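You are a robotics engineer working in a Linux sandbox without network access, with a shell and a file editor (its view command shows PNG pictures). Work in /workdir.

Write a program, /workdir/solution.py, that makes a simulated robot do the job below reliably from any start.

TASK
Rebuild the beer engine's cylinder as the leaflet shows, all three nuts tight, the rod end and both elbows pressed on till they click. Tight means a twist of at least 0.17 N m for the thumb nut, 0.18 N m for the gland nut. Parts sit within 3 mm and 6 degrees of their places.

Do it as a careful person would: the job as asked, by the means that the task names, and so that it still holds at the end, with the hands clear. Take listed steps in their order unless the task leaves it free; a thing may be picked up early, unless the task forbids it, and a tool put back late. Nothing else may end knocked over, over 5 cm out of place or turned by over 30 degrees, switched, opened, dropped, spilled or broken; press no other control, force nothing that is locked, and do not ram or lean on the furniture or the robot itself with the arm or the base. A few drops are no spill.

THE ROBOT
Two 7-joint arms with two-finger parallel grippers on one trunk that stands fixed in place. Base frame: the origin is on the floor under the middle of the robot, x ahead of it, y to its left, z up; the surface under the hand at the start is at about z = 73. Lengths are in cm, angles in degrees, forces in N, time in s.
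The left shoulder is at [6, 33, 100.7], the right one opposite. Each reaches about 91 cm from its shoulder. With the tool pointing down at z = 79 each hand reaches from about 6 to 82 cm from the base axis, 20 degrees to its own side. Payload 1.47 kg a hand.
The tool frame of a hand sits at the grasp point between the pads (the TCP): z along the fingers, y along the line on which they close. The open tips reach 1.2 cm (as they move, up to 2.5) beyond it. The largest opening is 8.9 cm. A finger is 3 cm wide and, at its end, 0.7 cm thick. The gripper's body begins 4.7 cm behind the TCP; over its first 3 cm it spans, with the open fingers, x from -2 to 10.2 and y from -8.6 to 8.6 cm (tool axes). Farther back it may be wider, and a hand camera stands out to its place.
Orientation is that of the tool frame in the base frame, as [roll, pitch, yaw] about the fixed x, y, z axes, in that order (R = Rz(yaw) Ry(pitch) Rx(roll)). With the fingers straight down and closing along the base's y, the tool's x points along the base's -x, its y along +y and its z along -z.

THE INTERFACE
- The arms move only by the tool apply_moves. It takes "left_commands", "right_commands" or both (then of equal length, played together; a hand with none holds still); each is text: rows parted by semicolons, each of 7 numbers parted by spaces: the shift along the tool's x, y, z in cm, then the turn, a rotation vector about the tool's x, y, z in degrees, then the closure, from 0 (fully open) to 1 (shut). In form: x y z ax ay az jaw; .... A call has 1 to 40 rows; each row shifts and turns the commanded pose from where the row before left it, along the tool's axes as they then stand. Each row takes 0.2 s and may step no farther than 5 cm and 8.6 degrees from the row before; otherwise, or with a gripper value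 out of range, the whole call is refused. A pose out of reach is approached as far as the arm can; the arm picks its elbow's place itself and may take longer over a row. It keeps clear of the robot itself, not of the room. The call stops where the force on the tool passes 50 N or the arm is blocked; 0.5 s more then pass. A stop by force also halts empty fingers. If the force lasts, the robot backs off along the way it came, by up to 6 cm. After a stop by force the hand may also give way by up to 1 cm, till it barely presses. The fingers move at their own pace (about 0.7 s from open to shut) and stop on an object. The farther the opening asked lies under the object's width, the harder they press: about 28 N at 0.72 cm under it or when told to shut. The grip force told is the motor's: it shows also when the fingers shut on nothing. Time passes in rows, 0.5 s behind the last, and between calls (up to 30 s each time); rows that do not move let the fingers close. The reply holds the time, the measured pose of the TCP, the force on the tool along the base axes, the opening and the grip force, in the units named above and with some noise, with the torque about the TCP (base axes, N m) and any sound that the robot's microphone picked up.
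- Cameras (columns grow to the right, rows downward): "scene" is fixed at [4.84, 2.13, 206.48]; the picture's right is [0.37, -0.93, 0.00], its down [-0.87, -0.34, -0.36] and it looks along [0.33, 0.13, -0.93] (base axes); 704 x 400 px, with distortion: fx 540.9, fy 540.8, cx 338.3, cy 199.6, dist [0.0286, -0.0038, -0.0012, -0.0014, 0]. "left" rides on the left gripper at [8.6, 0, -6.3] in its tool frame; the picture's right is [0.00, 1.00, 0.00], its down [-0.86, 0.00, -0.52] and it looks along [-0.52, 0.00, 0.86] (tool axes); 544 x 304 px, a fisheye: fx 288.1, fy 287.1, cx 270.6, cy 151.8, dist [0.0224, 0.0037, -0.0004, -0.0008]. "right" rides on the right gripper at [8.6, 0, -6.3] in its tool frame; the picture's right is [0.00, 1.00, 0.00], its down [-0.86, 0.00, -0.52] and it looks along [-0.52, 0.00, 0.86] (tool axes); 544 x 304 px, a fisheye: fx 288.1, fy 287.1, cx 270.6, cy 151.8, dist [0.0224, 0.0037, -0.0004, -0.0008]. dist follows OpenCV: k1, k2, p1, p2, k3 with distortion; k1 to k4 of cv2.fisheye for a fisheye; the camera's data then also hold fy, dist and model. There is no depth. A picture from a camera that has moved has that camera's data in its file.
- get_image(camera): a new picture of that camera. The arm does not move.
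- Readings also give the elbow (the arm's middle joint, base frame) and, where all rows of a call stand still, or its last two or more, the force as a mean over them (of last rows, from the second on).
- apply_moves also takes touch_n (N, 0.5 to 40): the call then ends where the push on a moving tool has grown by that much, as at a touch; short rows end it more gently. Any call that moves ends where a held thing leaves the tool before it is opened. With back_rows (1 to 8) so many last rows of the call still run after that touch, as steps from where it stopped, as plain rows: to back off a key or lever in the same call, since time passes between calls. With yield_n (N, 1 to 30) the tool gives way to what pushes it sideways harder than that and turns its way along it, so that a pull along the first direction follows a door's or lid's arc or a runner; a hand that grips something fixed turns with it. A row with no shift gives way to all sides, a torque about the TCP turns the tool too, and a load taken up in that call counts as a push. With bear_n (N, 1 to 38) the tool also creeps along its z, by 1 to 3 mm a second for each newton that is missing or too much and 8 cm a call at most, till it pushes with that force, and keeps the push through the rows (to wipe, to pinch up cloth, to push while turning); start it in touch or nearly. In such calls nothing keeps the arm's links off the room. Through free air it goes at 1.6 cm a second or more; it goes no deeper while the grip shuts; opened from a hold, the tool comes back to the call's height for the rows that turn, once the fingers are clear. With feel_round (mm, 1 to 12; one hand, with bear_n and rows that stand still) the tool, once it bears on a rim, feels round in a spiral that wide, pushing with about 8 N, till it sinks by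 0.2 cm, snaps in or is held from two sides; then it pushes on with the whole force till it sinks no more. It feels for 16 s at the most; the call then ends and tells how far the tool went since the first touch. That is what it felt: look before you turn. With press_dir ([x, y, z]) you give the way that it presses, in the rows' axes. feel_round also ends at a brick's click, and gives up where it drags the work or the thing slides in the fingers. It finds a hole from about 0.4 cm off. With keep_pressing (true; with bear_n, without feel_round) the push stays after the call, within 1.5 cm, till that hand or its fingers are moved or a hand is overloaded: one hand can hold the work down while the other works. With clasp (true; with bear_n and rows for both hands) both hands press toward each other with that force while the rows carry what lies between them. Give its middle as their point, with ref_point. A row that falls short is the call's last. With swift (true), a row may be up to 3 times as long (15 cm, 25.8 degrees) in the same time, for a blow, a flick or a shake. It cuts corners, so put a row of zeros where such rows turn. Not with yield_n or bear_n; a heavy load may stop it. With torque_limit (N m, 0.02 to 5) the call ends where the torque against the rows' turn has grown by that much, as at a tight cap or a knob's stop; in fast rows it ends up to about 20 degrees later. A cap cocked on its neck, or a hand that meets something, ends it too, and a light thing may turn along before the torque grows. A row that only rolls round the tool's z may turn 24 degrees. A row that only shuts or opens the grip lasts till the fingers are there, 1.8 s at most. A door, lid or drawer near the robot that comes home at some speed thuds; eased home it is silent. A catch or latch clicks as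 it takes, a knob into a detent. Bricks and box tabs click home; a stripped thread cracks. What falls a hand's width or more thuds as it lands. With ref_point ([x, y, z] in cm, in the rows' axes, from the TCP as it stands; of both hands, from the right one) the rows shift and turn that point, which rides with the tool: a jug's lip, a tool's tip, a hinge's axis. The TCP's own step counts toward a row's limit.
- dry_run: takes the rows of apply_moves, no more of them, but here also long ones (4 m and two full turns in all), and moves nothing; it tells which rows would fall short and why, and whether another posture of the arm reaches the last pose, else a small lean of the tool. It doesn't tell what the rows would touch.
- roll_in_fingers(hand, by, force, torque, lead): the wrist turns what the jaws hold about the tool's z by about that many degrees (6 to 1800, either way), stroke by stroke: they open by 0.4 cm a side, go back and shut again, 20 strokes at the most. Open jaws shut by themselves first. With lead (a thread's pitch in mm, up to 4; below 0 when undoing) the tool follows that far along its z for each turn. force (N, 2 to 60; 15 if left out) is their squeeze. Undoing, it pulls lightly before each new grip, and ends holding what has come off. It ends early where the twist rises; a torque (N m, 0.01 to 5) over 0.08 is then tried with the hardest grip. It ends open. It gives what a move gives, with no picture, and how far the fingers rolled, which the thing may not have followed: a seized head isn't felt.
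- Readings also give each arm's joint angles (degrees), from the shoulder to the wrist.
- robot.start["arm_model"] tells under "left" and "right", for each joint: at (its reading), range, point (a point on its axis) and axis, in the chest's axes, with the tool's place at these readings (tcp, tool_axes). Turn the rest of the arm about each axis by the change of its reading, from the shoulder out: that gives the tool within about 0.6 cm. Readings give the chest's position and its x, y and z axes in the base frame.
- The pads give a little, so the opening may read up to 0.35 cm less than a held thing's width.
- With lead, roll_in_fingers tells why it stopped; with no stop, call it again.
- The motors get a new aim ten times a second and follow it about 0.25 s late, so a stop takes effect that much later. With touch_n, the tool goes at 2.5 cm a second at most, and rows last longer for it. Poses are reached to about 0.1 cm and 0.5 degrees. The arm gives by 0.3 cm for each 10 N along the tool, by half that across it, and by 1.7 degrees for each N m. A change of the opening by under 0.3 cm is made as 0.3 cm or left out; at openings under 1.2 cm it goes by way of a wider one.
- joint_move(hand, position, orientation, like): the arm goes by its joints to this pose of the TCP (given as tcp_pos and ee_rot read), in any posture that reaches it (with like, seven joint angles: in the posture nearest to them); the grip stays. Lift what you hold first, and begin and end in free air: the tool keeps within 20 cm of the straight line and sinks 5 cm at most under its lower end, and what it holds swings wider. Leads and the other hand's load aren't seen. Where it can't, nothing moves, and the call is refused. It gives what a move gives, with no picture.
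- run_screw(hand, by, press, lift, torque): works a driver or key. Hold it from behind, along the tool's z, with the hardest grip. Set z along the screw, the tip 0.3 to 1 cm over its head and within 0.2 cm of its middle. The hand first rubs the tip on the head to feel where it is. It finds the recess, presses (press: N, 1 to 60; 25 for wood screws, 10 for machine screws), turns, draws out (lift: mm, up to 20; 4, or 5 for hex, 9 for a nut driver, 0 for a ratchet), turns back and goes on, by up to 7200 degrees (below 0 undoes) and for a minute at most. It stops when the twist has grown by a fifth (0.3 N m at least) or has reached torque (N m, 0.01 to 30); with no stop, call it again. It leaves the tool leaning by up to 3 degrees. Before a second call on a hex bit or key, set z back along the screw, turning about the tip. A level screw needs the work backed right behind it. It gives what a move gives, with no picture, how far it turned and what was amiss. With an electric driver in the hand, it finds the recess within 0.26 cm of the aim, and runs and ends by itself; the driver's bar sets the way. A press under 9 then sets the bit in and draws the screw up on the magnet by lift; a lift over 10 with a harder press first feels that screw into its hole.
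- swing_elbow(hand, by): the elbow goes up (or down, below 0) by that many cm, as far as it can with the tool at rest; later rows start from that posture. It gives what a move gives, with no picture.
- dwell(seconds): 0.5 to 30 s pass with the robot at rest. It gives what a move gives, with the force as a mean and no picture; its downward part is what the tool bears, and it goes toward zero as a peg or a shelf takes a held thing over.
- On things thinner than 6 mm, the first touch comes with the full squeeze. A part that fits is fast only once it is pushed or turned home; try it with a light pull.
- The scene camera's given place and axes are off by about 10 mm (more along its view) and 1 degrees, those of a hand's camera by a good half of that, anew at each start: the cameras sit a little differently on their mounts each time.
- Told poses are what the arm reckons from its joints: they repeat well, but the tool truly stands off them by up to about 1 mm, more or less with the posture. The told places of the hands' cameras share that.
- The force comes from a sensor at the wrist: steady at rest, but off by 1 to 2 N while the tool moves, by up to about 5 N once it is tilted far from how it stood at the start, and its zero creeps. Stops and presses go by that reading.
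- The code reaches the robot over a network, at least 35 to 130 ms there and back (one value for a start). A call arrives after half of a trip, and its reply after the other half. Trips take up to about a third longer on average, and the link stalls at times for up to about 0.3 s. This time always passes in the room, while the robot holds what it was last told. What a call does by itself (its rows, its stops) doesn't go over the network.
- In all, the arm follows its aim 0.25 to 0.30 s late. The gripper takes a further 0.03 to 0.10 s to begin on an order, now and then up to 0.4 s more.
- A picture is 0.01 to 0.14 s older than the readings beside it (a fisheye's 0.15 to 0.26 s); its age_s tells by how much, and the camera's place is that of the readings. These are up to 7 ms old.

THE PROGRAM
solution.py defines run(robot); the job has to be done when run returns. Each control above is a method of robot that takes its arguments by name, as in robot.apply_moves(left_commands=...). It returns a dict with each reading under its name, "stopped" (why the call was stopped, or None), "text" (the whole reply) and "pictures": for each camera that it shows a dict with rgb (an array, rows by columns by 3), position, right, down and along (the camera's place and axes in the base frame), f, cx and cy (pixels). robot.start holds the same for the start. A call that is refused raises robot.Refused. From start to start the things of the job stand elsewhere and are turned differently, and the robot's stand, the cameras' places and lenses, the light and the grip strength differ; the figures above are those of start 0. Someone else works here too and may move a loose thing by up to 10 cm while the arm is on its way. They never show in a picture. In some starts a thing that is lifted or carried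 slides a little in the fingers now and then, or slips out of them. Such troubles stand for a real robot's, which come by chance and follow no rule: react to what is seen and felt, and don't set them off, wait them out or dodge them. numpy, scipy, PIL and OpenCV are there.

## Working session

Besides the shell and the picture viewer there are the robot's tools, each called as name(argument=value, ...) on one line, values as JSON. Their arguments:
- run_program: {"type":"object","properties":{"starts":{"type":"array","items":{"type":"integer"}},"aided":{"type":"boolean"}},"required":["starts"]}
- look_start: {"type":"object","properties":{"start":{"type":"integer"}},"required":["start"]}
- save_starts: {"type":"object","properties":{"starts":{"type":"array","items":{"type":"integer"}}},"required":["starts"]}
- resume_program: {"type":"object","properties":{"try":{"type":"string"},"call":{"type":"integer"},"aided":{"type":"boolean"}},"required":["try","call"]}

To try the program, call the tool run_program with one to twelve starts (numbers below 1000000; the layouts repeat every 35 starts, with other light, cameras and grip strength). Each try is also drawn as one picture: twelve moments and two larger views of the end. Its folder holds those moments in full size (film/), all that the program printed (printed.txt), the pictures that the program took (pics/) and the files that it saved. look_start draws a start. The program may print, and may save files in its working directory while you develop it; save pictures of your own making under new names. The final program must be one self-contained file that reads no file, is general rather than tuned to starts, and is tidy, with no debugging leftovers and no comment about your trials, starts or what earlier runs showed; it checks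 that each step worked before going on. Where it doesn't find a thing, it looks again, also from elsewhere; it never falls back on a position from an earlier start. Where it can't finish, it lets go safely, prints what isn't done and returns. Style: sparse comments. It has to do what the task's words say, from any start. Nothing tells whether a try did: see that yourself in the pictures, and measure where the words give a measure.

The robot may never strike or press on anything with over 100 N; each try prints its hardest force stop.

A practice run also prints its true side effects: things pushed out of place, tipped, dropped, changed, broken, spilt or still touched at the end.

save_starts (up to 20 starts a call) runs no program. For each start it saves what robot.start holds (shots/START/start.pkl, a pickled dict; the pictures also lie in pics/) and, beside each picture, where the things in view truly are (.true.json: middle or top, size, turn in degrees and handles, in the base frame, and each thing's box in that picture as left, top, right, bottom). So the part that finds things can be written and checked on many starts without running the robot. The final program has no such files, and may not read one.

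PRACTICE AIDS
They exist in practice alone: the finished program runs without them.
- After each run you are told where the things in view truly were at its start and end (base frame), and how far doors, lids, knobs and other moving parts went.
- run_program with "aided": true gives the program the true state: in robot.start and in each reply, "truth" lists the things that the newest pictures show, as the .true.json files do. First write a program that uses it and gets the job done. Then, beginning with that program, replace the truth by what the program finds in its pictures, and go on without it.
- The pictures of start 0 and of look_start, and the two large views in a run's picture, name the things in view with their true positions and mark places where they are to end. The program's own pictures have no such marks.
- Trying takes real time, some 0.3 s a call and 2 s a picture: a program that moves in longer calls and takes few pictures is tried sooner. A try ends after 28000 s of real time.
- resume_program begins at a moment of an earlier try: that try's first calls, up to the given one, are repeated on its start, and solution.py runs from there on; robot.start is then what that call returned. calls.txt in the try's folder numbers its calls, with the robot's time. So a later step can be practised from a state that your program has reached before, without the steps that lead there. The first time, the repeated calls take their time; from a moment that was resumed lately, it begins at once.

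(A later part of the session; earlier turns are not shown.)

```bash
cd /workdir && cat src/l_job.py src/z_run.py
```

```text
# ---------------------------------------------------------------- the job

BARREL_FOOT, UPPER_SEAL, TOP_FOOT = 3.27, 14.4, 15.12
BARREL_TOP, TOP_FACE, BOSS, ROD_TOP = 15.05, 16.45, 19.5, 24.2


def seat_at(z, edges=(), x=0.0, y=0.0, **how):
    """A seat for a part's foot at height z; edges are the heights of its foot at which it can catch."""
    return Seat([shift(x, y, z)], [edge - z for edge in edges], **how)


class Job(Handler):
    def loose(self, name):
        """The part of that name that lies handiest."""
        parts = [p for p in self.parts if p.name == name and p.loose]
        return min(parts, key=lambda p: (p.centre[2] < BENCH + 1.2, norm(p.centre - self.base.centre)))

    def fitted(self, name):
        return next(p for p in self.parts if p.name == name and not p.loose)

    def put(self, part, seat):
        move, goal = self.deliver(part, seat)
        self.press(move.hand, goal[2, 3])
        self.let_go(move)
        self.check(move.hand, part)

    def lay(self, part, seat):
        """Lets a light part go over its seat, unless it lies there already."""
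        if self.height_in(part, seat) < 1.2:
            part.pose, part.seat = self.base.pose @ seat.poses[0], seat
            return self.nearest(part.centre)
        move, _ = self.deliver(part, seat)
        move.hand.slide(0.12 * UP)
        self.let_go(move)
        return move.hand

    def clear_the_way(self):
        for part in 2 * sorted(self.parts, key=lambda p: -p.centre[2]):
            if self.in_the_way(part):
                with suppress(Trouble):
                    self.put_aside(part)
                self.recover()

    def seal(self, part, seat):
        self.check(self.lay(part, seat), part, 1.0)
        self.check(self.tamp(part, 4.5, 0.7)[0], part)

    def valve(self, part):
        self.put(part, seat_at(1.8, [FLOOR], force=24))

    def lower_seal(self, part):
        self.seal(part, seat_at(FLOOR, release=0.25, rise=2.0))

    def barrel(self, part):
        self.put(part, seat_at(BARREL_FOOT, [FLOOR + 0.7], force=24, rise=2.8))

    def piston(self, part):
        move, goal = self.deliver(part, seat_at(FLOOR, [BARREL_TOP], rise=BARREL_TOP + 2.4 - FLOOR))
        hand = move.hand
        if hand.pose[2, 3] > goal[2, 3] + 0.3:
            self.look_at_hold(hand, hand.shoot())
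            if apart(hand.pose @ hand.grip, hand.base) > 0.8:
                raise Trouble("the piston is not in the barrel")
            self.press(hand, (hand.base @ move.end @ inv(hand.grip))[2, 3], 25)
        self.let_go(move)
        self.check(hand, part, 0.5)

    def flap(self, part):
        seat = seat_at(6.0, [ROD_TOP], release=13.0, aside=self.rod_tip(self.fitted("piston")))
        self.check(self.lay(part, seat), part, 0.6)

    def upper_seal(self, part):
        x, y = self.barrel_offset(self.fitted("barrel"))
        self.seal(part, seat_at(UPPER_SEAL, [BARREL_TOP + 0.75], x, y, release=0.55, rise=ROD_TOP + 0.5 - UPPER_SEAL))

    def top_end(self, part):
        piston = self.fitted("piston")
        move, goal = self.deliver(part, seat_at(TOP_FOOT, [ROD_TOP, TIE_TOP], aside=self.rod_tip(piston)))
        piston.pose = self.base.pose @ shift(z=FLOOR)
        self.press(move.hand, goal[2, 3], 25)
        self.let_go(move)
        self.check(move.hand, part, 0.3)

    def nut_seat(self, y, z):
        return seat_at(z, [TIE_TOP], y=y, rolls=(0, -42, -21, 21, 42), allows=lambda grip: abs(grip.pitch) <= 30)

    def screw_on(self, move, goal, lead, most):
        """Starts a nut on its thread, turns it by so many degrees at most and lets go; True if it came tight."""
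        hand, part = move.hand, move.hand.held
        for _ in range(3):
            winder = Winder(move, goal, lead)
            hand.slide(-0.08 * UP)
            winder.tighten(400)
            if winder.caught():
                tight = winder.tighten(most)
                move.end = shift(z=-0.5) @ move.end
                self.let_go(move)
                self.check(hand, part, 0.3 if tight else 0.5)
                return tight
            winder.go_back(0)
            self.press(hand, hand.pose[2, 3] - 0.5, 8)
        raise Trouble(f"the {part.name} does not catch its thread")

    def thumb_nut(self, part, y, most):
        self.screw_on(*self.deliver(part, self.nut_seat(y, 17.05)), 0.1, most)

    def first_nut(self, part):
        self.thumb_nut(part, TIE_APART, 1800)

    def second_nut(self, part):
        self.thumb_nut(part, -TIE_APART, 3400)

    def retighten(self, part):
        """Takes a thumb nut on its rod again and turns it tight; True if it was tight already."""
        pose = inv(self.base.pose) @ part.pose
        move, take = self.retake(part, self.nut_seat(pose[1, 3], pose[2, 3]))
        winder = Winder(move, take, 0.03)
        was_tight = winder.strain(TIGHT) > ENOUGH + 0.02
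        tight = was_tight or winder.tighten(2600)
        self.let_go(move)
        if not tight:
            raise Trouble("a thumb nut does not come tight")
        return was_tight

    def tighten_both(self):
        """Each nut takes load off the other, so they are tightened by turns."""
        nuts = sorted((p for p in self.parts if p.name == "thumb nut"), key=lambda p: -carry(inv(self.base.pose), p.centre)[1])
        for nut in 2 * nuts:
            if self.retighten(nut):
                break

    def rod_seal(self, part):
        move, goal = self.deliver(part, seat_at(BOSS - 0.4, [ROD_TOP], host=self.fitted("piston"), force=24))
        move.hand.jaws(move.grip.width - 0.9)
        self.press(move.hand, goal[2, 3], 30)
        if move.hand.pose[2, 3] > goal[2, 3] + 3.5:
            raise Trouble("the rod seal has caught on the rod's tip")
        self.let_go(move)
        self.check(move.hand, part, 0.8)

    def gland_nut(self, part):
        seat = seat_at(18.9, [ROD_TOP - 1.5], host=self.fitted("piston"), rolls=(0, -70, -35, 35, 70), rise=5.9)
        move, goal = self.deliver(part, seat)
        self.press(move.hand, goal[2, 3], 25)
        if not self.screw_on(move, goal, 0.15, 3000):
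            raise Trouble("the gland nut does not come tight")

    def click_home(self, part, top):
        for _ in range(2):
            hand, home = self.tamp(part, 0, top, click=True)
            if home:
                hand.jaws(3)
                return hand
        raise Trouble(f"the {part.name} does not click")

    def aim_spout(self, hand, part, seat, play, within):
        """Turns a seated elbow until its spout points the right way."""
        for _ in range(4):
            yaw = heading(self.check(hand, part, play)[:3, 0])
            if abs(yaw) > within:
                yaw = heading(self.locate(hand, part)[:3, 0])
            if abs(yaw) < within:
                return
            part.pose = part.pose @ spin(z=yaw)
            move, take = self.retake(part, seat)
            hand, axis = move.hand, frame((take @ move.hand.grip)[:3, 3])
            hand.follow([axis @ spin(z=-a) @ inv(axis) @ hand.aim for a in np.linspace(0, yaw, 2 + int(abs(yaw) / 3))[1:]],
                        still=2, torque_limit=0.4)
            self.let_go(move)
        raise Trouble(f"the {part.name} points the wrong way")

    def elbow_seat(self, x, face, host=None):
        return seat_at(face - STEM + 0.05, [face], x=x, host=host, force=6, allows=lambda grip: grip.low(np.eye(4)) > STEM + 0.1)

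    def elbow(self, part, x, face, host=None):
        seat = self.elbow_seat(x, face, host)
        move, goal = self.deliver(part, seat)
        self.press(move.hand, goal[2, 3], 4)
        self.let_go(move)
        hand = move.hand
        if not self.clicks:
            self.aim_spout(hand, part, seat, 0.9, 2.2)
            hand = self.click_home(part, 3.29)
        self.aim_spout(hand, part, seat, 0.25, 3.5)

    def outlet_elbow(self, part):
        self.elbow(part, OUTLET_X, TOP_FACE, self.fitted("top end"))

    def inlet_elbow(self, part):
        self.elbow(part, INLET_X, SEAT)

    def rod_end(self, part):
        move, goal = self.deliver(part, seat_at(ROD_TOP - 1.2, [ROD_TOP], host=self.fitted("piston"), force=10))
        if not self.clicks:
            self.press(move.hand, goal[2, 3], 28, click=True)
        self.let_go(move)
        self.check(move.hand, part, 0.3 if self.clicks else 1.2)
        if not self.clicks:
            self.check(self.click_home(part, 3.6), part)

    def steps(self):
        return [(None, self.survey), (None, self.clear_the_way),
                ("inlet valve", self.valve), ("barrel seal", self.lower_seal), ("barrel", self.barrel),
                ("piston", self.piston), ("piston flap", self.flap), ("barrel seal", self.upper_seal),
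                ("top end", self.top_end), ("thumb nut", self.first_nut), ("thumb nut", self.second_nut),
                (None, self.tighten_both), ("rod seal", self.rod_seal), ("gland nut", self.gland_nut),
                ("inlet elbow", self.inlet_elbow), ("outlet elbow", self.outlet_elbow), ("rod end", self.rod_end)]

    def secure(self, part, step):
        """Fits a part again if a mishap has knocked it off its seat."""
        try:
            self.check(self.nearest(part.centre), part, 0.4)
        except Trouble:
            part.loose = True
            if not self.do(part.name, step):
                raise

    def do(self, name, step):
        """Does a step, and again after a mishap; False if it cannot be done."""
        parts, self.clicks = [self.loose(name)] if name else [], 0
        for attempt in range(9):
            try:
                self.recover()
                if attempt and name in ("barrel", "piston", "top end") and apart(parts[0].pose, self.base.pose) > 1.5:
                    self.secure(*self.latest)
                step(*parts)
            except Exception as trouble:
                print(f"{step.__name__}: {trouble}")
            else:
                for part in parts:
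                    part.loose, self.latest = False, (part, step)
                return True
        return False

    def withdraw(self):
        """Leaves the hands empty and clear of the work."""
        for hand in self.hands:
            with suppress(Trouble, self.robot.Refused):
                self.empty(hand)
            if hand.held:
                hand.slide((BENCH - hand.pose[2, 3]) * UP, touch_n=3)
                hand.held = None
                hand.jaws(hand.way.gap)
                hand.slide(hand.pose[:3, 2] * -HOVER, 1)
        for hand in self.hands:
            with suppress(Trouble, self.robot.Refused):
                hand.park()


def run(robot):
    job = Job(robot)
    steps = job.steps()
    while steps and job.do(*steps[0]):
        steps.pop(0)
    job.withdraw()
    print("Not done: " + ", ".join(step.__name__ for _, step in steps) if steps else "The cylinder is rebuilt.")
```

```bash
cd /workdir && cat src/e_hand.py src/h_grips.py
```

```text
class Hand:
    """One arm with its gripper and camera."""

    def __init__(self, cell, name, model, chest):
        self.cell, self.name = cell, name
        self.side = 1 if name == "left" else -1
        self.chain = Chain(model, chest)
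        self.asked = WIDEST
        self.mount, self.glare = np.zeros(6), 0.0
        self.base = None
        self.held, self.way, self.grip, self.clasp = None, None, None, 0.0
        self.idle_force, self.idle_moment = np.zeros(3), np.zeros(3)
        self.missed = []
        self.aim = self.pose

    def reading(self, what):
        return np.array(self.cell.reply[f"{self.name}_{what}"], float)

    @property
    def pose(self):
        return frame(self.reading("tcp_pos"),
                     Rotation.from_euler("xyz", self.reading("ee_rot"), degrees=True).as_matrix())

    @property
    def opening(self):
        return float(self.reading("opening"))

    @property
    def force(self):
        return self.reading("mean force" if f"{self.name}_mean force" in self.cell.reply else "wrist_force")

    @property
    def push(self):
        return self.force - self.idle_force

    def moment(self, point):
        """The torque of the push about a point."""
        return self.reading("moment") - self.idle_moment + np.cross((self.pose[:3, 3] - point) / 100, self.push)

    @property
    def other(self):
        return next(h for h in self.cell.hands if h is not self)

    def shoot(self):
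        picture = self.cell.call("get_image", camera=self.name)["pictures"][self.name]
        return Shot(picture, self.mount, self.pose, self.opening)

    # ---- moving

    def row(self, D=np.eye(4), opening=None):
        opening = self.asked if opening is None else opening
        return [*D[:3, 3], *turn_of(D[:3, :3]), float(np.clip(1 - opening / WIDEST, 0, 1))]

    def play(self, rows, bound=False, **how):
        """Plays rows and keeps an estimate of the commanded pose; a tool that is bound or pushed stands off it."""
        for i in range(0, len(rows), 40):
            text = "; ".join(" ".join(f"{v:.4f}" for v in row) for row in rows[i:i + 40])
            reply = self.cell.call("apply_moves", **{f"{self.name}_commands": text}, **how)
            for row in rows[i:i + 40]:
                self.aim = self.aim @ frame(row[:3], turn(row[3:6]))
            ended = reply["stopped"] or "out of reach" in reply["text"]
            miss, push = inv(self.aim) @ self.pose, self.push @ self.aim[:3, :3]
            miss[:3, 3] -= GIVE * (push - np.clip(push, -2, 2)) * (not ended)
            if bound and not ended:
                miss[:3, 3] = 0
            share = 1 if ended or "bear_n" in how or norm(miss[:3, 3]) > 0.25 else 0.35
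            self.aim = self.aim @ frame(share * miss[:3, 3], turn(share * turn_of(miss[:3, :3])))
            if ended:
                break
        return reply

    def rows(self, poses, start, opening=None):
        """Rows through the poses. The robot rounds shifts to 0.01 cm, so the rest is carried along."""
        rows = []
        for T in poses:
            D = inv(start) @ T
            D[:3, 3] = D[:3, 3].round(2)
            rows.append(self.row(D, opening))
            start = frame(carry(start, D[:3, 3]), T[:3, :3])
        return rows

    def follow(self, poses, still=0, **how):
        return self.play(self.rows(poses, self.aim) + [self.row()] * still, **how)

    def go(self, goal, step=2.0, still=1, **how):
        reply = self.follow(glide(self.aim, goal, step=step), still, **how)
        if self.came_free(reply):
            reply = self.follow(glide(self.aim, goal, step=step), still, **how)
        return reply

    def came_free(self, reply):
        """Whether a move ended only because the empty fingers left something that they had touched."""
        return self.held is None and "left the tool" in (reply["stopped"] or "")

    def slide(self, by, step=0.5, still=0, **how):
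        """Shifts the commanded pose along a straight line given in the base frame."""
        return self.go(frame(by) @ self.aim, step, still, **how)

    def jaws(self, opening):
        self.asked = float(np.clip(opening, 0, WIDEST))
        return self.play([self.row()])

    def off(self, goal):
        D = inv(self.pose) @ goal
        return norm(D[:3, 3]), norm(turn_of(D[:3, :3]))

    def settle(self, goal, within=0.06):
        for _ in range(3):
            self.go(goal)
            shifted, turned = self.off(goal)
            if shifted < within and turned < 0.6:
                break

    def tare(self):
        self.play([self.row()] * 3)
        self.idle_force, self.idle_moment = self.force, self.reading("moment")

    def relax(self):
        """Takes back the strain of a push."""
        for _ in range(8):
            if norm(self.push) < 3:
                break
            by = self.push * (0.012, 0.012, 0.022)
            if by[2] > 0:
                by[2] = np.clip(0.8 * (self.pose[2, 3] - self.aim[2, 3]), by[2], 3 * by[2])
            self.slide(by, 1.0, still=2, bound=True)

    def back_off(self, by=HOVER):
        """Draws the empty fingers back; where they catch, they open wider."""
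        goal = self.aim @ shift(z=-by)
        for _ in range(3):
            if not self.go(goal, 0.5, still=2, touch_n=6)["stopped"]:
                break
            self.relax()
            self.jaws(self.asked + 0.6)

    def holds(self):
        return self.opening > self.clasp - 0.3 and self.reading("grasp_force") > 1

    def check_hold(self):
        if self.held and not self.holds():
            raise Trouble(f"the {self.held.name} has left the fingers")

    # ---- planning

    def clearance(self, poses, opening, balls, postures=None, load=None, fingers=True):
        """For each pose, how far hand, arm and load (balls in the tool's axes) keep from the balls and the floor."""
        poses = np.array(poses).reshape(-1, 4, 4)
        corners = hand_corners(opening)
        room = ((poses[:, 2, :3] @ corners[:, :3].T + poses[:, 2, 3:]) - corners[:, 3]).min(1) - self.cell.floor
        for i, T in enumerate(poses):
            P = carry(inv(T), balls[:, :3])
            near = (np.hypot(P[:, 0], P[:, 1]) < 14 + balls[:, 3]) & (abs(P[:, 2] + 13) < 19 + balls[:, 3])
            if near.any():
                d = body_depth(P[near], opening)
                if fingers:
                    d = np.minimum(d, finger_depth(P[near], opening))
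                room[i] = min(room[i], (d - balls[near, 3]).min())
            if load is not None:
                near = ((P > load[:, :3].min(0) - 3) & (P < load[:, :3].max(0) + 3)).all(1)
                if near.any():
                    d = cdist(P[near], load[:, :3]) - balls[near, 3:] - load[:, 3]
                    room[i] = min(room[i], d.min() - 0.15)
        tall = balls[(balls[:, 2] > BENCH + 8) & ((np.arange(len(balls)) % 2 == 0) | (balls[:, 3] > 1))]
        if postures is not None:
            _, points, axes = self.chain.forward(postures)
            for a, b, radius in self.links(poses, points, axes):
                room = np.min([room, np.minimum(a[:, 2], b[:, 2]) - radius - BENCH, self.cell.from_wall(a) - radius], axis=0)
                if len(tall):
                    d = rod_depth(tall[None, :, :3], a[:, None], b[:, None], radius) - tall[:, 3]
                    room = np.minimum(room, d.min(1))
        return np.minimum(room, 3.0)

    @staticmethod
    def links(poses, points, axes):
        wrist, elbow = points[:, 5], points[:, 3]
        return [(carry_all(poses, (0, 0, -24.7)), wrist, 4.8),
                (wrist - 3 * axes[:, 5], wrist + 3 * axes[:, 5], 5.5),
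                (wrist, wrist + 0.3 * (elbow - wrist), 7.0),
                (wrist + 0.3 * (elbow - wrist), elbow, 8.5)]

    def column(self):
        """Balls round this arm's shoulder and what carries it."""
        return np.array([(*(self.chain.shoulder + z * UP), 11.0) for z in (4, -3, -10, -17, -24)])

    def bulk(self):
        """Balls round this hand and arm, for the other hand to keep clear of."""
        T, points, axes = self.chain.forward(self.reading("joint angles")[None])
        balls = [(*carry(T[0], p), 7.5) for p in ((0, 0, -3), (5, 0, -8), (0, 0, -12), (0, 0, -20))]
        for a, b, radius in self.links(T, points, axes) + [(points[:, 0], points[:, 3], 9.0)]:
            balls += [(*(a[0] + t * (b[0] - a[0])), radius) for t in (0, 0.33, 0.67, 1)]
        return np.vstack([balls, self.column()])

    def obstacles(self):
        return np.vstack([self.cell.balls([self.held]), self.other.bulk()])

    def load(self):
        if self.held is None:
            return None
        balls = self.held.balls(self.grip)
        return balls[::1 + len(balls) // 250]

    def passable(self, poses, balls, margin):
        """Whether the arm can go through the poses; margin(poses) is the room that it needs at them."""
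        q, short = self.chain.solve(poses)
        roll = np.unwrap(q[:, 6], period=360)
        now = self.reading("joint angles")[6] if poses[0] is self.aim else roll[0]
        roll += 360 * round((now - roll[0]) / 360)
        roll += (now - roll[0]) * np.linspace(1, 0, len(roll))
        if (abs(roll) > max(168, abs(now) + 1)).any() or (short[1:] > max(0.25, short[0])).any():
            return False
        if (abs(np.diff(q[:, 4])) > 45).any():
            return False
        dense = [T for A, B in zip(poses, poses[1:]) for T in glide(A, B, step=2.1)]
        tips = np.array([T[2, 3] + T[2, 2] * tip_reach(self.opening) - 1.6 * abs(T[2, 0]) for T in dense])
        load = self.load()
        if load is not None:
            tips = np.minimum(tips, [carry(T, load[:, :3])[:, 2].min() for T in dense])
        if (tips < np.minimum(self.cell.floor + margin(dense), min(tips[0], tips[-1])) - 0.1).any():
            return False
        if (self.clearance(poses[1:], self.opening, balls[:0], q[1:]) < margin(poses[1:])).any():
            return False
        for some in (dense[2::4], dense):
            if some and (self.clearance(some, self.opening, balls, load=load) < margin(some)).any():
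                return False
        tall = balls[balls[:, 2] > BENCH + 8]
        return (self.clearance(poses[1:], self.opening, tall, q[1:]) >= margin(poses[1:])).all()

    def routes(self, goal):
        """Chains of way points to the goal, the plainest first."""
        start = self.aim
        low = min(start[2, 3], goal[2, 3])
        headroom = self.cell.headroom() if self.held is None and apart(start, goal) > 8 else 0

        def raised(T, z, pull=0.0):
            p = T[:3, 3].copy()
            p[2] = max(p[2], z)
            p[:2] += pull * unit(self.chain.shoulder[:2] - p[:2])
            return frame(p, T[:3, :3])

        if self.held and goal[2, 3] > start[2, 3] + 6:
            for lift, gap, aside in product((0, 3), (8, 11, 15), (0, 50, -50)):
                beside = frame(goal[:3, 3] + gap * turn((0, 0, aside)) @ unit((start - goal)[:3, 3] * (1, 1, 0)), goal[:3, :3])
                if gap < apart(start, goal):
                    yield [above(start, lift), above(beside, start[2, 3] + lift - goal[2, 3]), beside]
        if low > headroom:
            yield []
        levels = np.r_[low + 1.5, low + 3, BENCH + np.array([9, 14, 20, 26, 32, 38, 44, 50])]
        heights = np.sort(levels[levels > max(low, headroom)])
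        for z in heights:
            yield [raised(start, z), raised(goal, z)]
        for pull in (8, 16, -8):
            for z in heights[:-1]:
                yield [raised(start, z), raised(goal, z, pull), raised(goal, z)]
                yield [raised(start, z), raised(start, z, pull), raised(goal, z, pull), raised(goal, z)]
                yield [raised(start, z - 6), raised(start, z, pull), raised(goal, z, pull), raised(goal, z - 6)]

    def detours(self, goal, balls, margin):
        """Chains of way points from random trees that climb out of tight places at both ends."""
        chance, trees = self.cell.chance, ([[self.aim]], [[goal]])

        def highest(tree):
            return max(tree, key=lambda branch: min(branch[-1][2, 3], BENCH + 36) - len(branch) + chance.normal(0, 4))

        for n in range(700):
            branch = highest(trees[n % 2])
            p, (lean, yaw) = branch[-1][:3, 3], lean_and_yaw(branch[-1])
            stride = chance.uniform(0.2, 1)
            T = tool_pose(p + stride * chance.normal((0, 0, 7), 5), yaw + stride * chance.normal(0, 20),
                          (1 - 0.2 * stride) * lean + stride * chance.normal(0, (14, 14, 0)))
            if self.passable(branch[-1:] + glide(branch[-1], T), balls, margin):
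                trees[n % 2].append(branch + [T])
                ways = (branch + [T] + highest(trees[1 - n % 2])[::-1])[1:-1]
                yield ways[::-1] if n % 2 else ways

    def plan(self, goal):
        """Poses to the goal; where an end is tight, the room asked grows with the distance from it if it can."""
        balls, ends = self.obstacles(), np.array([self.pose, goal])
        tight = self.clearance(ends, self.opening, balls, self.chain.solve(ends)[0], self.load()) - 0.08

        def ample(poses):
            return np.minimum((tight + 0.2 * cdist(np.array(poses)[:, :2, 3], ends[:, :2, 3])).min(1), MARGIN)

        def scant(poses):
            return min(*tight, MARGIN)

        margins = (ample, scant) if tight.min() < MARGIN else (scant,)
        for ways, margin in chain(((ways, margin) for margin in margins for ways in self.routes(goal)),
                                  ((ways, scant) for ways in self.detours(goal, balls, scant))):
            stops = [self.aim] + ways + [goal]
            widest = int(np.argmax([apart(A, B) for A, B in zip(stops, stops[1:])]))
            for laps in (0, 1, -1):
                path = [T for i, (A, B) in enumerate(zip(stops, stops[1:]))
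                        if not np.allclose(A, B) or i == widest for T in glide(A, B, laps * (i == widest))]
                if self.passable([self.aim] + path, balls, margin):
                    return path
        return None

    def travel(self, goal):
        """Goes to the goal along a way that keeps clear of everything known."""
        for _ in range(3):
            path = self.plan(goal)
            if path is None:
                break
            reply = self.follow(path, still=2)
            shifted, turned = self.off(goal)
            self.check_hold()
            if reply["stopped"] and not self.came_free(reply):
                raise Trouble(f"the {self.name} hand was stopped on its way: {reply['stopped']}")
            self.idle_force = self.reading("wrist_force")
            if shifted < 0.6 and turned < 2:
                return self.straighten(goal)
        self.missed.append(goal)
        raise Trouble(f"the {self.name} hand finds no way to {goal[:3, 3].round()}")

    def straighten(self, goal):
        """Brings the elbow back up where the posture has drifted, if the empty hand has room to sway."""
        now = self.reading("joint angles")
        if self.held or abs(now[2]) < 20:
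            return
        like = self.chain.solve([self.pose])[0][0]
        postures = np.linspace(now, like, 9)
        poses = self.chain.forward(postures)[0]
        room = min(self.clearance(poses, self.opening, self.obstacles(), postures).min(), poses[:, 2, 3].min() - 3.2 - self.cell.floor)
        if room > 1 and abs(like[6]) < 168 and abs(like[6] - now[6]) < 120:
            with suppress(self.cell.robot.Refused):
                self.cell.call("joint_move", hand=self.name, position=self.reading("tcp_pos").tolist(),
                               orientation=self.reading("ee_rot").tolist(), like=like.tolist())
                self.aim = self.pose
                self.go(goal, still=2)

    def park(self):
        p = np.r_[self.chain.shoulder[:2] + (24, 10 * self.side), BENCH + 37]
        if norm(self.pose[:3, 3] - p) > 3:
            self.travel(tool_pose(p, 110 * self.side))
        if self.held is None and self.opening < 1:
            self.jaws(3)

    def viewpoints(self, target, ranges, yaws, pitches, aim=0.0):
        """Poses that show the target, aim degrees from the picture's middle toward the fingers; with their room."""
        ray = turn((0, -31.1 - aim, 0)) @ UP
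        keys = [(d, yaw, pitch) for d in ranges for yaw in yaws for pitch in pitches]
        poses = []
        for d, yaw, pitch in keys:
            R = (tool_pose((0, 0, 0), yaw) @ spin(y=pitch))[:3, :3]
            poses.append(frame(target - R @ (CAMERA + d * ray), R))
        q, short = self.chain.solve(poses)
        ease = self.chain.ease(q, short)
        good = np.flatnonzero(ease > 0.3)
        if not len(good):
            return []
        room = self.clearance([poses[i] for i in good], self.opening, self.obstacles(), q[good], self.load())
        return [(keys[i], poses[i], min(ease[i], 1)) for i, r in zip(good, room) if r > 1.8
                and poses[i][2, 3] - 3.2 > self.cell.floor + 1]


# ---------------------------------------------------------------- ways to hold the parts

class Grip:
    """The tool's pose in a part's frame: the pads close on point, with pad = (x, distance from the tips) on it."""

    def __init__(self, width, point, yaw=0.0, pitch=0.0, pad=(0.0, 0.0), cost=0.0, play=1.1):
        R = (tool_pose((0, 0, 0), yaw) @ spin(y=pitch))[:3, :3]
        self.pose = frame(point - R @ (pad[0], 0, tip_reach(width) - pad[1]), R)
        self.width, self.gap, self.slack = width, width + play, max(width + 0.6, 1.25)
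        self.pitch, self.cost, self.grounded = pitch, cost, False

    def low(self, pose):
        """The height of the fingers' lowest corner when the part has this pose."""
        T = pose @ self.pose
        return carry(T, (0, 0, tip_reach(self.width)))[2] - 1.5 * abs(T[2, 0])


def tip_grip(width, low, pitch, yaw=0.0, cost=0.0):
    """A grip of something low, with the fingers' lowest corner at that height."""
    corner = -np.clip(pitch / 15, -1, 1) * (0.9 if abs(pitch) < 55 else 0.6)
    point = (low + (1.5 - abs(corner)) * math.sin(math.radians(abs(pitch)))) * UP
    return Grip(width, point, yaw, pitch, (corner, 0), cost + abs(pitch) / 45 + 0.15 * (pitch < 0))


def wall_grip(side, pitch):
    """A pinch of a barrel seal's wall, one finger inside it; pitched, only the pads' corners reach down."""
    if pitch == 0:
        return Grip(0.95, np.array([0, 2.46 * side, 0.15]))
    return Grip(0.56, np.array([0, 2.66 * side, 0.12]), 0, pitch, (-1.45, 0), pitch / 45, 1.2)


def lying_grips(part, pose, cramped=False):
    """Grips across and along a part that rests in this pose; cramped adds narrow, shallow and off-centre ones."""
    balls, found, pose = skin(part.solids, 0.15), [], part.variants(pose)[0]
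    lying = abs(pose[2, 2]) < 0.6
    for yaw in (0, 180, 90, 270) if lying or not part.round else (0,):
        level = spin(z=-yaw - heading(pose[:3, 2 * lying])) @ frame(R=pose[:3, :3])
        P, r = carry(level, balls[:, :3]), balls[:, 3]
        sides = [side * P[:, 1] + r for side in (1, -1)]
        faces = [P[reach > reach.max() - 0.06] for reach in sides]
        touch = np.mean([face.mean(0) for face in faces], 0)
        long = max(min(np.ptp(face[:, 0]) for face in faces) / 2 - 0.45, 0)
        width, ground = sides[0].max() + sides[1].max(), max((P[:, 2] - r).min(), touch[2] - 1.1)
        slides = (0.9 + long) * np.array([0, 0.5, -0.5, 1, -1])
        ways = [(0.12, 0, 1.1)] + [(lift, slide, 0.55) for lift in (0.12, 0.4, 0.64) for slide in slides if cramped]
        for pitch, (lift, slide, play) in product(LEANS, ways) if width < 7 else ():
            slope, sense, height = math.tan(math.radians(abs(pitch))), np.sign(pitch), touch[2] - ground - lift
            aside = min(1.5, height * (1 / slope - slope) / 2)
            if slide:
                aside = np.clip(aside + slide, 0.3 - height * slope - long, min(2.6, (height - 0.25) / slope) + long)
            corner = np.array([touch[0] + sense * aside, (sides[0].max() - sides[1].max()) / 2, ground + lift])
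            cost = abs(pitch) / 90 + 0.5 * (yaw % 180 > 0) + 1.5 * (lift - 0.12) + abs(slide) / (2 + 2 * long) + 1.1 - play
            grip = Grip(width, corner, 0, pitch, (-1.5 * sense, 0), cost, play)
            bite = min(np.minimum(1.5 - abs(Q[:, 0]), tip_reach(width) - Q[:, 2]).max()
                       for Q in (carry(inv(grip.pose), face) for face in faces))
            grip.pose, grip.cost = inv(level) @ grip.pose, cost + 3 * max(0.4 - bite, 0)
            grip.pitch = between(grip.pose[:3, 2], -UP)
            own = part.balls(inv(grip.pose))
            if bite > 0.2 and height > 0.1 and (body_depth(own[:, :3], width) - own[:, 3]).min() > 0.1:
                found.append(grip)
    return found


def elbow_grips():
    """Lying, an elbow is held between spout and back, clear of its stem; standing, by the sides of its body."""
    found = []
    for side in (1, -1):
        up = turn((0, 0, 80 * side))[:, 0]
        for pitch in (55, 62, 70, 78, -25, -32, -40, -48):
            corner = 0.755 * side * np.cross(UP, up) - 0.7 * up + (0.72 + 3 * math.sin(math.radians(abs(pitch)))) * UP
            found.append(Grip(3.29, corner, heading(up) + 180 * (pitch < 0), pitch, (1.5 * np.sign(pitch), 0),
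                              0.3 * (pitch < 0) + max(pitch - 62, 0) / 30))
            found[-1].grounded = True
        for pitch in (63, 70):
            found.append(tip_grip(3.29, 1.25, pitch, 101 * side, 1.0))
            found[-1].pose[:3, 3] += turn((0, 0, 11 * side)) @ (-0.755, 0, 0)
    standing = (0, 10, -10, 20, -20, 30, -30, -34, -38, -42, 40, 50, 60, 66, 72, 78)
    return found + [tip_grip(1.78, 1.3, pitch, yaw) for yaw in (0, 180) for pitch in standing]


def limb_grips(part):
    """Pinches of a lying elbow's collar, stem or spout, with the pads' corners."""
    body, spout = part.solids
    found, own = [], skin(part.solids, 0.15)
    for limb, z in ((body, 1.65), (body, 1.3), (body, 0.65), (body, 0.3), (spout, 1.4), (spout, 1.8)):
        pose, width = part.pose @ limb.at, 2 * np.interp(z, *limb.outline.T)
        for yaw, roll, pitch in product((0, 180), (0, 20, -20), (20, -20, 32, -32, 45, -41, 60)) if abs(pose[2, 2]) < 0.7 else ():
            level = spin(x=roll) @ spin(z=-yaw - heading(pose[:3, 2])) @ frame(R=part.pose[:3, :3])
            corner = carry(level @ limb.at, z * UP) - 0.33 * UP
            grip = Grip(width, corner, 0, pitch, (-1.5 * np.sign(pitch), 0), 1 + abs(roll) / 60, 0.7)
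            grip.pose = inv(level) @ grip.pose
            grip.pitch = between(grip.pose[:3, 2], -UP)
            if (finger_depth(carry(inv(grip.pose), own[:, :3]), width) - own[:, 3]).min() > -0.03:
                found.append(grip)
    return found


def rod_end_grips(part):
    lying = [grip for grip in lying_grips(part, rests(part)[0]) if grip.width < 2 and grip.pitch < 90]
    for grip in lying:
        grip.cost = abs(grip.pitch - 50) / 60
    return lying + [tip_grip(1.88, 0.25, pitch) for pitch in PITCHES]


PITCHES = (0, 10, -10, 20, -20, 30, 40, 50)
LEANS = (1, 12, -12, 25, -25, 35, -35, -41, 45, 50, 55, 63)
WAISTS = {"inlet valve": (1.42, 1.8), "piston flap": (3.38, 0.12), "thumb nut": (2.43, 0.6),
          "rod seal": (1.76, 0.4), "gland nut": (3.36, 0.8)}
SQUEEZES = {"piston flap": 0.4, "rod seal": 0.45}


def grips(part):
    name = part.name
    if name in WAISTS:
        return [tip_grip(*WAISTS[name], pitch) for pitch in PITCHES]
    if name == "barrel seal":
        return [wall_grip(side, pitch) for side in (1, -1) for pitch in (0, 30, 40, 50, 58)]
    if name == "barrel":
        return [Grip(5.38, 9.7 * UP, 0, p, (0, 1.3), abs(p) / 60, 1.6) for p in PITCHES + (-30, -40)]
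    if name == "piston":
        return [Grip(1.0, z * UP, 0, p, (0, 2), abs(p) / 60 + (z - 16.8) / 2, 2.5)
                for z in (16.8, 19) for p in PITCHES + (-30, -40, 65)]
    if name == "top end":
        return [tip_grip(2.56, 2.6 - min(abs(pitch), 20) / 40, pitch, yaw, 0.4 * abs(math.sin(math.radians(yaw))))
                for yaw in range(0, 360, 30) for pitch in (0, 15, 30, 45)]
    return rod_end_grips(part) if name == "rod end" else elbow_grips()


class Seat:
    """Where a part goes, in the bottom end's frame.

    catches: heights above the seat at which the part meets an edge that it has to pass.
    release, rise: the heights above the seat at which it is let go and from which it is lowered.
    host: the thing that takes it, if not the bottom end. force: how hard it may be pushed past the last edge.
    aside: how far the topmost edge stands off the seat's axis. rolls: the turns that the part has to make there.
    """

    def __init__(self, poses, catches=(), release=0.0, rise=None, host=None, force=0, aside=None, rolls=(0,), allows=None):
        self.poses, self.catches, self.release, self.host, self.force = poses, catches, release, host, force
        self.aside, self.rolls, self.allows = aside, rolls, allows or (lambda grip: True)
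        self.worth = np.zeros(len(poses))
        self.rise = rise or max([release, *catches]) + 0.7
        self.inside = release + 0.3 if release > 5 else max(min(catches, default=9) - 0.25, min(release + 0.2, 0.4))


class Move:
    """A hand, a grip, the tool's pose for taking a part, and the part's pose on its seat."""

    def __init__(self, score, hand, grip, take, seat, end):
        self.score, self.hand, self.grip, self.take, self.seat, self.end = score, hand, grip, take, seat, end
```

```bash
cd /workdir && cat src/i_plan.py src/g_cell.py
```

```text
# ---------------------------------------------------------------- choosing hand, grip and way

BARRED = -99.0
DROPS = {"thumb nut": (0, 0.6), "gland nut": (0, 0.6), "rod seal": (0.6, 1.3), "inlet valve": (0.3,),
         "inlet elbow": (0, 0.5, 1), "outlet elbow": (0, 0.5, 1)}


def alike(poses, T):
    return (abs(poses - T)[..., :3, :] @ (1, 1, 1, 0.15)).sum(-1) < 1.2


class Planner(Cell):
    def rate(self, hand, ways, opening, balls):
        """Scores ways (lists of tool poses) by the arm's ease and by the room round the hand."""
        ways = np.array(ways)
        scores = np.full(len(ways), BARRED)
        tips = ways[..., 2, 3] + ways[..., 2, 2] * tip_reach(opening)
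        lowest = (tips - 1.5 * abs(ways[..., 2, 0]) - opening / 2 * abs(ways[..., 2, 1])).min(1)
        near = balls[(np.linalg.norm(balls[:, :2] - ways[0, 0, :2, 3], axis=1) < 28) | (balls[:, 2] > BENCH + 8)]
        near = np.vstack([near, hand.other.column()])
        fair = (lowest > BENCH - 0.1) & (ways[:, 0, 2, 2] < 0.1)
        for T in hand.missed:
            fair &= ~alike(ways, T).any(1)
        tried = np.flatnonzero(fair)
        tried = tried[hand.clearance(ways[tried, 0], opening, near) > 0.08]
        if not len(tried):
            return scores
        q, short = hand.chain.solve(ways[tried].reshape(-1, 4, 4))
        eases = hand.chain.ease(q, short).reshape(len(tried), -1).min(1)
        for i, ease, postures in zip(tried, eases, q.reshape(len(tried), -1, 7)):
            if ease > 0 and np.ptp(postures[:, 6]) < 200:
                room = hand.clearance(ways[i], opening, near, postures).min()
                if room > 0.08:
                    scores[i] = min(ease, 1) + 1.2 * min(room, 0.8) + 0.1 * min(room, 2) - abs(postures[0, 6]) / 1000
        return scores - 2 * hand.glare

    def approaches(self, hand, part, tools, opening):
        """Scores tool poses at a part; one that has been tried in vain counts for less."""
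        ways = [[T, T @ shift(z=-2), T @ shift(z=-4.5), T @ shift(z=-HOVER), above(T, 3)] for T in tools]
        scores = self.rate(hand, ways, opening, self.balls([part]))
        return scores - 0.6 * sum(alike(np.array(tools), T) for T in part.tries)

    def takes(self, hand, part, grip, poses):
        """For each pose of the part, the score of taking it with this grip and the tool's best pose."""
        tools = np.array([part.variants(pose) for pose in poses]) @ grip.pose
        scores = self.approaches(hand, part, tools.reshape(-1, 4, 4), grip.gap).reshape(len(poses), -1)
        return scores.max(1), tools[np.arange(len(poses)), scores.argmax(1)]

    def seats(self, hand, part, grip, seat):
        """The score of seating the part with this grip, and the best of the seat's poses."""
        if not seat.allows(grip):
            return BARRED, None
        options = [(T, worth) for pose, worth in zip(seat.poses, seat.worth) if worth > BARRED / 2
                   for T in part.variants(pose)]
        heights = np.linspace(seat.release, seat.rise + 1, 2 + int((seat.rise - seat.release) / 2.5))
        ways = []
        for T, _ in options:
            T = hand.base @ T
            way = [above(T @ spin(z=roll) @ grip.pose, seat.release) for roll in seat.rolls]
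            ways.append(way + [above(T @ grip.pose, z) for z in heights] + [way[0] @ shift(z=-HOVER)])
        scores = self.rate(hand, ways, grip.slack, self.balls([part])) + [worth for _, worth in options]
        return scores.max(), options[scores.argmax()][0]

    def choose(self, part, seat, more=()):
        """The best single move that brings the part to the seat."""
        best = None
        for grip in sorted([*grips(part), *more], key=lambda g: g.cost):
            if best is not None and best.score > 4.3 + seat.worth.max() - grip.cost:
                break
            for hand in self.workers if seat.allows(grip) else ():
                taking, take = self.takes(hand, part, grip, [part.pose])
                if taking[0] > BARRED / 2:
                    seating, end = self.seats(hand, part, grip, seat)
                    score = taking[0] + seating - grip.cost
                    if score > (BARRED / 2 if best is None else best.score):
                        best = Move(score, hand, grip, take[0], seat, end)
        return best

    def ends(self, part, seat, among=None):
        """The hands and grips that can seat the part, with their scores."""
        found = [(hand, grip, self.seats(hand, part, grip, seat)[0] - grip.cost)
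                 for grip in (grips(part) if among is None else among) for hand in self.workers]
        return [f for f in found if f[2] > BARRED / 2]

    def stopover(self, part, seat, ends):
        """The seat, with each of its poses worth what the best move onward from it scores."""
        seat.worth = np.full(len(seat.poses), BARRED)
        for hand, grip, score in ends:
            seat.worth = np.maximum(seat.worth, self.takes(hand, part, grip, [hand.base @ T for T in seat.poses])[0] + score)
        return seat if seat.worth.max() > BARRED / 2 else None

    def holes(self, part):
        """The holes of the wooden block in which a part with a stem can stand to be gripped anew."""
        block = inv(self.base.pose) @ self.block.pose
        if part.name == "inlet valve":
            return Seat([block @ shift(z=BLOCK_TOP - 1.35)], release=1.9, host=self.block)
        poses = [block @ shift(0, y, BLOCK_TOP - STEM) @ spin(z=yaw)
                 for y in ((0,) if part.name == "inlet elbow" else (-6, 6)) for yaw in range(0, 360, 15)]
        return Seat(poses, [STEM], release=0.6, host=self.block)

    def from_edge(self, P):
        """How far inside the bench's edge the points lie."""
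        depth = cv2.distanceTransform(np.pad(self.top, 1), cv2.DIST_L2, 3) * self.plan.cell
        cells = ((P - self.plan.P[0, 0]) @ self.plan.origin[:3, :3]) / self.plan.cell + 1
        return sample(depth, cells[:, None, 1::-1])[:, 0]

    def free_spots(self, part, count=4):
        """Empty places on the bench, in the bottom end's frame, that the arms reach with ease."""
        P = self.plan.P[::10, ::10].reshape(-1, 3) * (1, 1, 0)
        inside, balls = self.from_edge(P), self.balls([part])[::3]
        room = cdist(P[:, :2], balls[:, :2]).min(1) - np.hypot(*part.skin[:, :2].T).max()
        far = np.array([np.linalg.norm(P[:, :2] - h.chain.shoulder[:2], axis=1) for h in self.workers])
        local = carry(inv(self.base.pose), P)
        score = np.minimum(room, 10) + np.minimum(inside, 10) / 2 - abs(far - 50).min(0) / 3 - np.maximum(far - 66, 0).max(0) / 2
        if part.pose is not None:
            score -= np.linalg.norm(P[:, :2] - part.centre[:2], axis=1) / 10
        score[(room < 3.5) | (inside < 3 + np.hypot(*part.skin[:, :2].T).max()) | (local[:, 0] > 12)] = BARRED
        spots = []
        while len(spots) < count and score.max() > BARRED:
            spots.append(shift(*local[score.argmax(), :2]))
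            score[np.linalg.norm(P - P[score.argmax()], axis=1) < 12] = BARRED
        return spots

    @staticmethod
    def bench_seat(poses, drop):
        def allows(grip):
            return any((T @ grip.pose)[2, 2] < -0.3 and grip.low(T) + drop > 0 for T in (poses[0], poses[-1]))

        return Seat(poses, release=drop, allows=allows)

    def stands(self, part, ends):
        """Places where a part can be put down the usual way up so that one of the ends can go on."""
        fallen = all(between(T[2, :3], part.pose[2, :3]) > 25 for T in rests(part, 360))
        seats = (self.bench_seat([spot @ T for T in rests(part, 30)], drop) for spot in self.free_spots(part)
                 for drop in (DROPS.get(part.name, (0,)) if fallen else (0,)))
        if fallen and part.name == "inlet valve":
            seats = [self.holes(part)]
        return filter(None, (self.stopover(part, seat, ends) for seat in seats))

    def other_grips(self, part):
        """The grips of a lying part that a hand can apply where it lies."""
        ways = lying_grips(part, part.pose, True) if part.tilt > 20 else []
        ways += limb_grips(part) if part.name.endswith("elbow") else []
        return [grip for grip in ways
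                if any(self.takes(hand, part, grip, [part.pose])[0][0] > BARRED / 2 for hand in self.workers)]

    def first_move(self, part, seats):
        more = self.other_grips(part)
        return next(filter(None, (self.choose(part, seat, more) for seat in seats)), None)

    def move_aside(self, part, ends=None):
        if ends is None:
            ends = [(hand, grip, -grip.cost) for grip in grips(part) for hand in self.workers]
        return self.first_move(part, self.stands(part, ends))

    def move_out(self, part):
        """A move that takes a part to an open place just as it lies."""
        balls = part.balls()
        rest = frame(-np.r_[part.centre[:2], (balls[:, 2] - balls[:, 3]).min()]) @ part.pose
        spots = [spot for spot in self.free_spots(part) if apart(self.base.pose @ spot, frame(part.centre)) > 6]
        yaws = self.chance.uniform(0, 360, (len(spots), 1)) + np.arange(0, 181, 30)
        return self.first_move(part, (self.bench_seat([spot @ spin(z=yaw) @ rest for yaw in row], 0.1)
                                      for spot, row in zip(spots, yaws)))

    def move_halfway(self, part, ends):
        """A move that lays a fallen part on its side so that the next one can stand it up."""
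        for tilt in (tilt for tilt in TUMBLES.get(part.name, ()) if 20 < tilt < 160):
            more, others = self.other_grips(part), self.balls([part])[::3, :3]
            sides = [T for T in rests(part, 30, True) if abs(between(T[:3, 2], UP) - tilt) < 1]
            ways, onward = sorted(lying_grips(part, sides[0], True), key=lambda g: (g.low(np.eye(4)) < -0.45, g.cost)), []
            for seat in islice(self.stands(part, ends), 2):
                onward += self.ends(part, seat, [g for g in ways if g.pitch < 80 and seat.allows(g)][:20])
            for spot in self.free_spots(part):
                poses = [spot @ T for T in sides if cdist(part.balls(self.base.pose @ spot @ T)[::3, :3], others).min() > 2]
                side = poses and self.stopover(part, self.bench_seat(poses, DROPS.get(part.name, (0,))[-1]), onward)
                move = side and self.choose(part, side, more)
                if move:
                    return move
        return None

    def next_move(self, part, seat):
        """The move to the seat, or else to a place from which the seat can be reached."""
        if part.name.endswith("elbow") and part.pose[2, 2] < 0.9:
            seat = self.stopover(part, self.holes(part), self.ends(part, seat))
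        if part.tilt > 120:
            part.flip()
        move = seat and self.choose(part, seat)
        if move or not seat:
            return move
        ends = self.ends(part, seat)
        move = self.move_aside(part, ends)
        if not move and 60 < part.tilt < 120 and part.flip():
            move = self.move_aside(part, ends)
        return move or self.move_halfway(part, ends) or self.move_out(part)

    def in_the_way(self, part):
        """Whether the part lies on a flat one, or could hardly be taken once the cylinder stands."""
        for flat in self.parts:
            if flat is not part and flat.name in ("barrel seal", "piston flap") and part.centre[2] > flat.centre[2]:
                if cdist(part.balls()[:, :2], flat.pose[None, :2, 3]).min() < flat.solids[0].outline[0, 1] - 0.1:
                    return True
        if part.name in ("inlet valve", "barrel", "piston"):
            return False
        self.tower.pose = self.base.pose
        more = lying_grips(part, part.pose) if abs(part.pose[2, 2]) < 0.6 else []
        handy = any(self.takes(hand, part, grip, [part.pose])[0][0] > 0.9 for grip in grips(part) + more for hand in self.workers)
        self.tower.pose = None
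        return not handy


# ---------------------------------------------------------------- the workplace

def bottom_end_near(shot, pose):
    """The best fit of the bottom end in one shot, within some cm of the pose."""
    best = None
    for x, y in sorted(product((0, -2, 2, -4, 4), repeat=2), key=norm)[:21]:
        fit = level_fit([shot], BOTTOM_END, shift(x, y) @ pose, (2, 2, 0.5, 3), (12, 10, 8, 6, 4, 3, 2, 1.5))
        best = fit if best is None or fit.share > best.share else best
        if best.share > 0.55 or best.count < 60:
            break
    return best


def calibrate(shots, pose):
    """Fits the mount of a hand's camera together with the bottom end's pose as that hand finds it."""
    def posed(x):
        return nudged(pose, np.r_[x[6:9], 0, 0, x[9]])

    mount = shots[0].mount
    x, told = np.r_[mount, 0, 0, 0, 0], np.zeros(10)
    spread = [0.6, 0.6, 1, 0.6, 0.6, 0.6, 2, 2, 0.04, 3]
    sights = [Sight(s, BOTTOM_END, lambda x, s=s: inv(s.place(x[:6])) @ posed(x)) for s in shots]
    for s in sights:
        alone = bottom_end_near(s.shot, pose)
        s.outline(x)
        s.target = s.shot.pixel(carry(alone.pose, s.P))
        s.weight = np.full(len(s.P), float(alone.share > 0.36 and alone.count > 120))
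    x = Fit(sights, x, spread, (6, 4), told, matched=True).x
    sights += [Sight(s, BLOCK, lambda x, s=s: inv(s.place(x[:6])) @ posed(x) @ shift(BLOCK_X)) for s in shots]
    x = Fit(sights, x, spread, (5, 4, 3, 2), told).x
    sights += [Sight(s, FINGER_EDGES, lambda x, s=s: inv(s.place(x[:6])) @ s.tool, clear=True, masked=False)
               for s in shots]
    fit = Fit(sights, x, spread, (5, 4, 3, 2, 2, 1.5, 1.5), told)
    mount[:] = fit.x[:6]
    for s in shots:
        s.mask_fingers()
    fit.pose = posed(fit.x)
    return fit


class Cell:
    def __init__(self, robot):
        self.robot, self.reply = robot, robot.start
        chest = frame(self.reply["chest position"], np.array(self.reply["chest axes"], float).T)
        self.hands = [Hand(self, name, robot.start["arm_model"][name], chest) for name in HANDS]
        self.workers, self.clicks, self.latest = [], 0, None
        self.chance = np.random.default_rng(0)
        self.floor = BENCH + 24
        self.plan = self.top = None
        self.base, self.block = Thing("bottom end", BOTTOM_END), Thing("block", BLOCK)
        self.leaflet, self.tower = Thing("leaflet", LEAFLET, gap=1.0), Thing("finished cylinder", TOWER)
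        self.parts = [Thing(name) for name in LOOKS for _ in range(1 + (name in ("barrel seal", "thumb nut")))]
        self.things = [self.base, self.block, self.leaflet] + self.parts + [self.tower]

    def call(self, name, **arguments):
        reply = getattr(self.robot, name)(**arguments)
        if "left_tcp_pos" in reply:
            self.reply = reply
        heard = reply["text"].partition("heard:")[2].partition("\n")[0]
        self.clicks += "click" in heard or "snap" in heard
        return reply

    def balls(self, skip=()):
        if self.base.pose is None:
            return np.zeros((0, 4))
        furniture = np.c_[carry(self.base.pose, FURNITURE[:, :3]), FURNITURE[:, 3]]
        return np.vstack([t.balls() for t in self.things if t.pose is not None and t not in skip] + [furniture])

    def from_wall(self, P):
        return np.full(len(P), WALL) if self.base.pose is None else WALL - carry(inv(self.base.pose), P)[:, 0]

    def headroom(self):
        """The height of the TCP that clears the tall parts while they are loose, wherever they stand."""
        return BENCH + max([p.skin[:, 2].max() + 4 for p in self.parts if p.loose and p.pose is not None] + [0])

    def overview(self):
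        return Shot(self.call("get_image", camera="scene")["pictures"]["scene"], np.zeros(6))

    def find_bottom_end(self):
        pictures = self.robot.start["pictures"]
        shots = [Shot(pictures["scene"], np.zeros(6))] + [Shot(pictures[h.name], h.mount, h.pose) for h in self.hands]
        for hand, shot in zip(self.hands, shots[1:]):
            hand.glare = shot.glare
        fit = spot_bottom_end(shots)
        if fit.share < 0.5:
            for hand in self.hands:
                hand.park()
            fit = spot_bottom_end([self.overview()] + [hand.shoot() for hand in self.hands])
        if fit.share < 0.4:
            raise Trouble("the bottom end is not to be seen")
        self.base.pose = frame((*fit.pose[:2, 3], BENCH), fit.pose[:3, :3])

    def look_down(self, hand, target, yaw, pitch=0):
        """A picture of the target from above the tallest things, taken as nearly as asked."""
        yaw = heading(target - hand.chain.shoulder) + hand.side * yaw
        yaws = yaw + np.arange(-45, 46, 15)
        views = hand.viewpoints(target, (30, 33, 36, 40, 44), yaws, np.arange(-10, 51, 10))
        views = [v for v in views if v[1][2, 3] > BENCH + 28]
        views.sort(key=lambda v: v[0][0] / 3 + abs(v[0][1] - yaw) / 12 + abs(v[0][2] - pitch) / 10 - 2 * v[2])
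        for _, pose, _ in views[:3]:
            if hand.plan(pose) is not None:
                with suppress(Trouble):
                    hand.travel(pose)
                return [hand.shoot()]
        return []

    def survey(self):
        self.find_bottom_end()
        self.workers = [h for h in self.hands if apart(frame(h.chain.shoulder), self.base.pose) < 80]
        shots = []
        for hand in self.workers:
            hand.other.park()
            mine = []
            for yaw, pitch in ((45, 0), (90, 20), (135, 0), (180, 20), (225, 10), (270, 20)):
                mine += self.look_down(hand, self.base.pose[:3, 3] + 4 * UP, yaw, pitch)
            for x, y, yaw in ((-14, -18, 180), (10, -18, 90), (10, 28, 90), (-14, 28, 180), (-12, 24, 45), (-12, -16, 45)):
                target = carry(self.base.pose, (x, y, 0))
                if self.nearest(target) is hand:
                    mine += self.look_down(hand, target, yaw, 15)
            fit = len(mine) > 2 and calibrate(mine, self.base.pose)
            if not fit or fit.share < 0.38:
                raise Trouble(f"the {hand.name} hand gets no good view of the bottom end")
            hand.glare = np.mean([s.glare for s in mine])
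            hand.base = self.base.pose = fit.pose
            shots += mine
        self.leaflet.pose = spot_leaflet(shots, self.base.pose).pose
        self.block.pose = level_fit(shots, BLOCK, self.base.pose @ shift(BLOCK_X), (0.5, 0.5, 0.02, 1)).pose
        self.plan = Plan(self.base.pose, (-36, 34), (-42, 58), 0.2)
        self.top = bench_top(shots, self.plan)
        self.identify(self.parts, shots)

    def nearest(self, target):
        return min(self.workers, key=lambda h: max(norm(h.chain.shoulder[:2] - target[:2]), 100 * h.glare))

    def spot(self, part, shots, allowed, fallen):
        """The best sighting of a part. A fallen one may lie on the fixture, whose own edges mislead, though."""
        others = [t for t in self.things if t is not part and t is not self.leaflet]
        fixture = [t for t in others if t.pose is not None and not t.loose]
        fits = []
        for on_fixture in (True, False) if fallen else (False,):
            self.plan.drape(fixture * on_fixture)
            for s in shots:
                s.mask_fingers()
                if part.name != "barrel":
                    s.mask_sheet(self.leaflet.pose, (-21.6, -0.3), (21.6, 30.5))
                for thing in fixture * (fallen and not on_fixture):
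                    s.mask_thing(thing)
            found = [sighting(shots, self.plan, allowed, part, others, tumbled, 1 + fallen) for tumbled in {False, fallen}]
            if fallen and part.name == "piston":
                found.append(propped_piston(shots, self.plan, allowed, part, others))
            fits += filter(None, found)
        return max(fits, key=lambda f: f.merit, default=None)

    def identify(self, parts, shots, near=None, fallen=False):
        """Finds the parts in the shots; those that do not show are left without a pose."""
        allowed = cv2.dilate(self.top, np.ones((11, 11), np.uint8))
        if near is not None:
            allowed = allowed * (np.linalg.norm(self.plan.P[..., :2] - near[:2], axis=-1) < 18)
        for part in parts:
            part.pose = None
        for part in parts:
            fit = self.spot(part, shots, allowed, fallen)
            part.lost = fit is None or fit.merit < part.faint * (1.1 if near is None else 1.4)
            if not part.lost:
                part.pose = fit.pose
        tall = [p for p in self.parts if p.pose is None and p.name in LONG]
        self.floor = BENCH + (24 if tall else 5 if any(p.pose is None for p in self.parts) else 0)

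    def seek(self, parts):
        """Looks for parts round where they were, then all over the bench."""
        if not parts:
            return
        rounds = [(None, [carry(self.base.pose, (x, y, 0)) for y in (-20, 8, 36) for x in (-14, 12)])]
        if len(parts) == 1 and parts[0].pose is not None:
            last = parts[0].centre
            rounds.insert(0, (last, [last + (x, y, 0) for x, y in product((-4, 4), repeat=2)]))
        shots = []
        for near, targets in rounds:
            self.floor = max(self.floor, BENCH + 24 * any(p.name in LONG for p in parts))
            for target in targets:
                hand, aside = self.nearest(target), self.chance.uniform(-50, 30)
                hand.other.park()
                for yaw in (110, 220):
                    shots += self.look_down(hand, np.r_[target[:2], BENCH], yaw + aside, 15)
            if shots:
                self.identify(parts, shots, near, fallen=True)
                parts = [p for p in parts if p.lost]
            if not parts:
                return
        raise Trouble("not found: " + ", ".join(p.name for p in parts))
```

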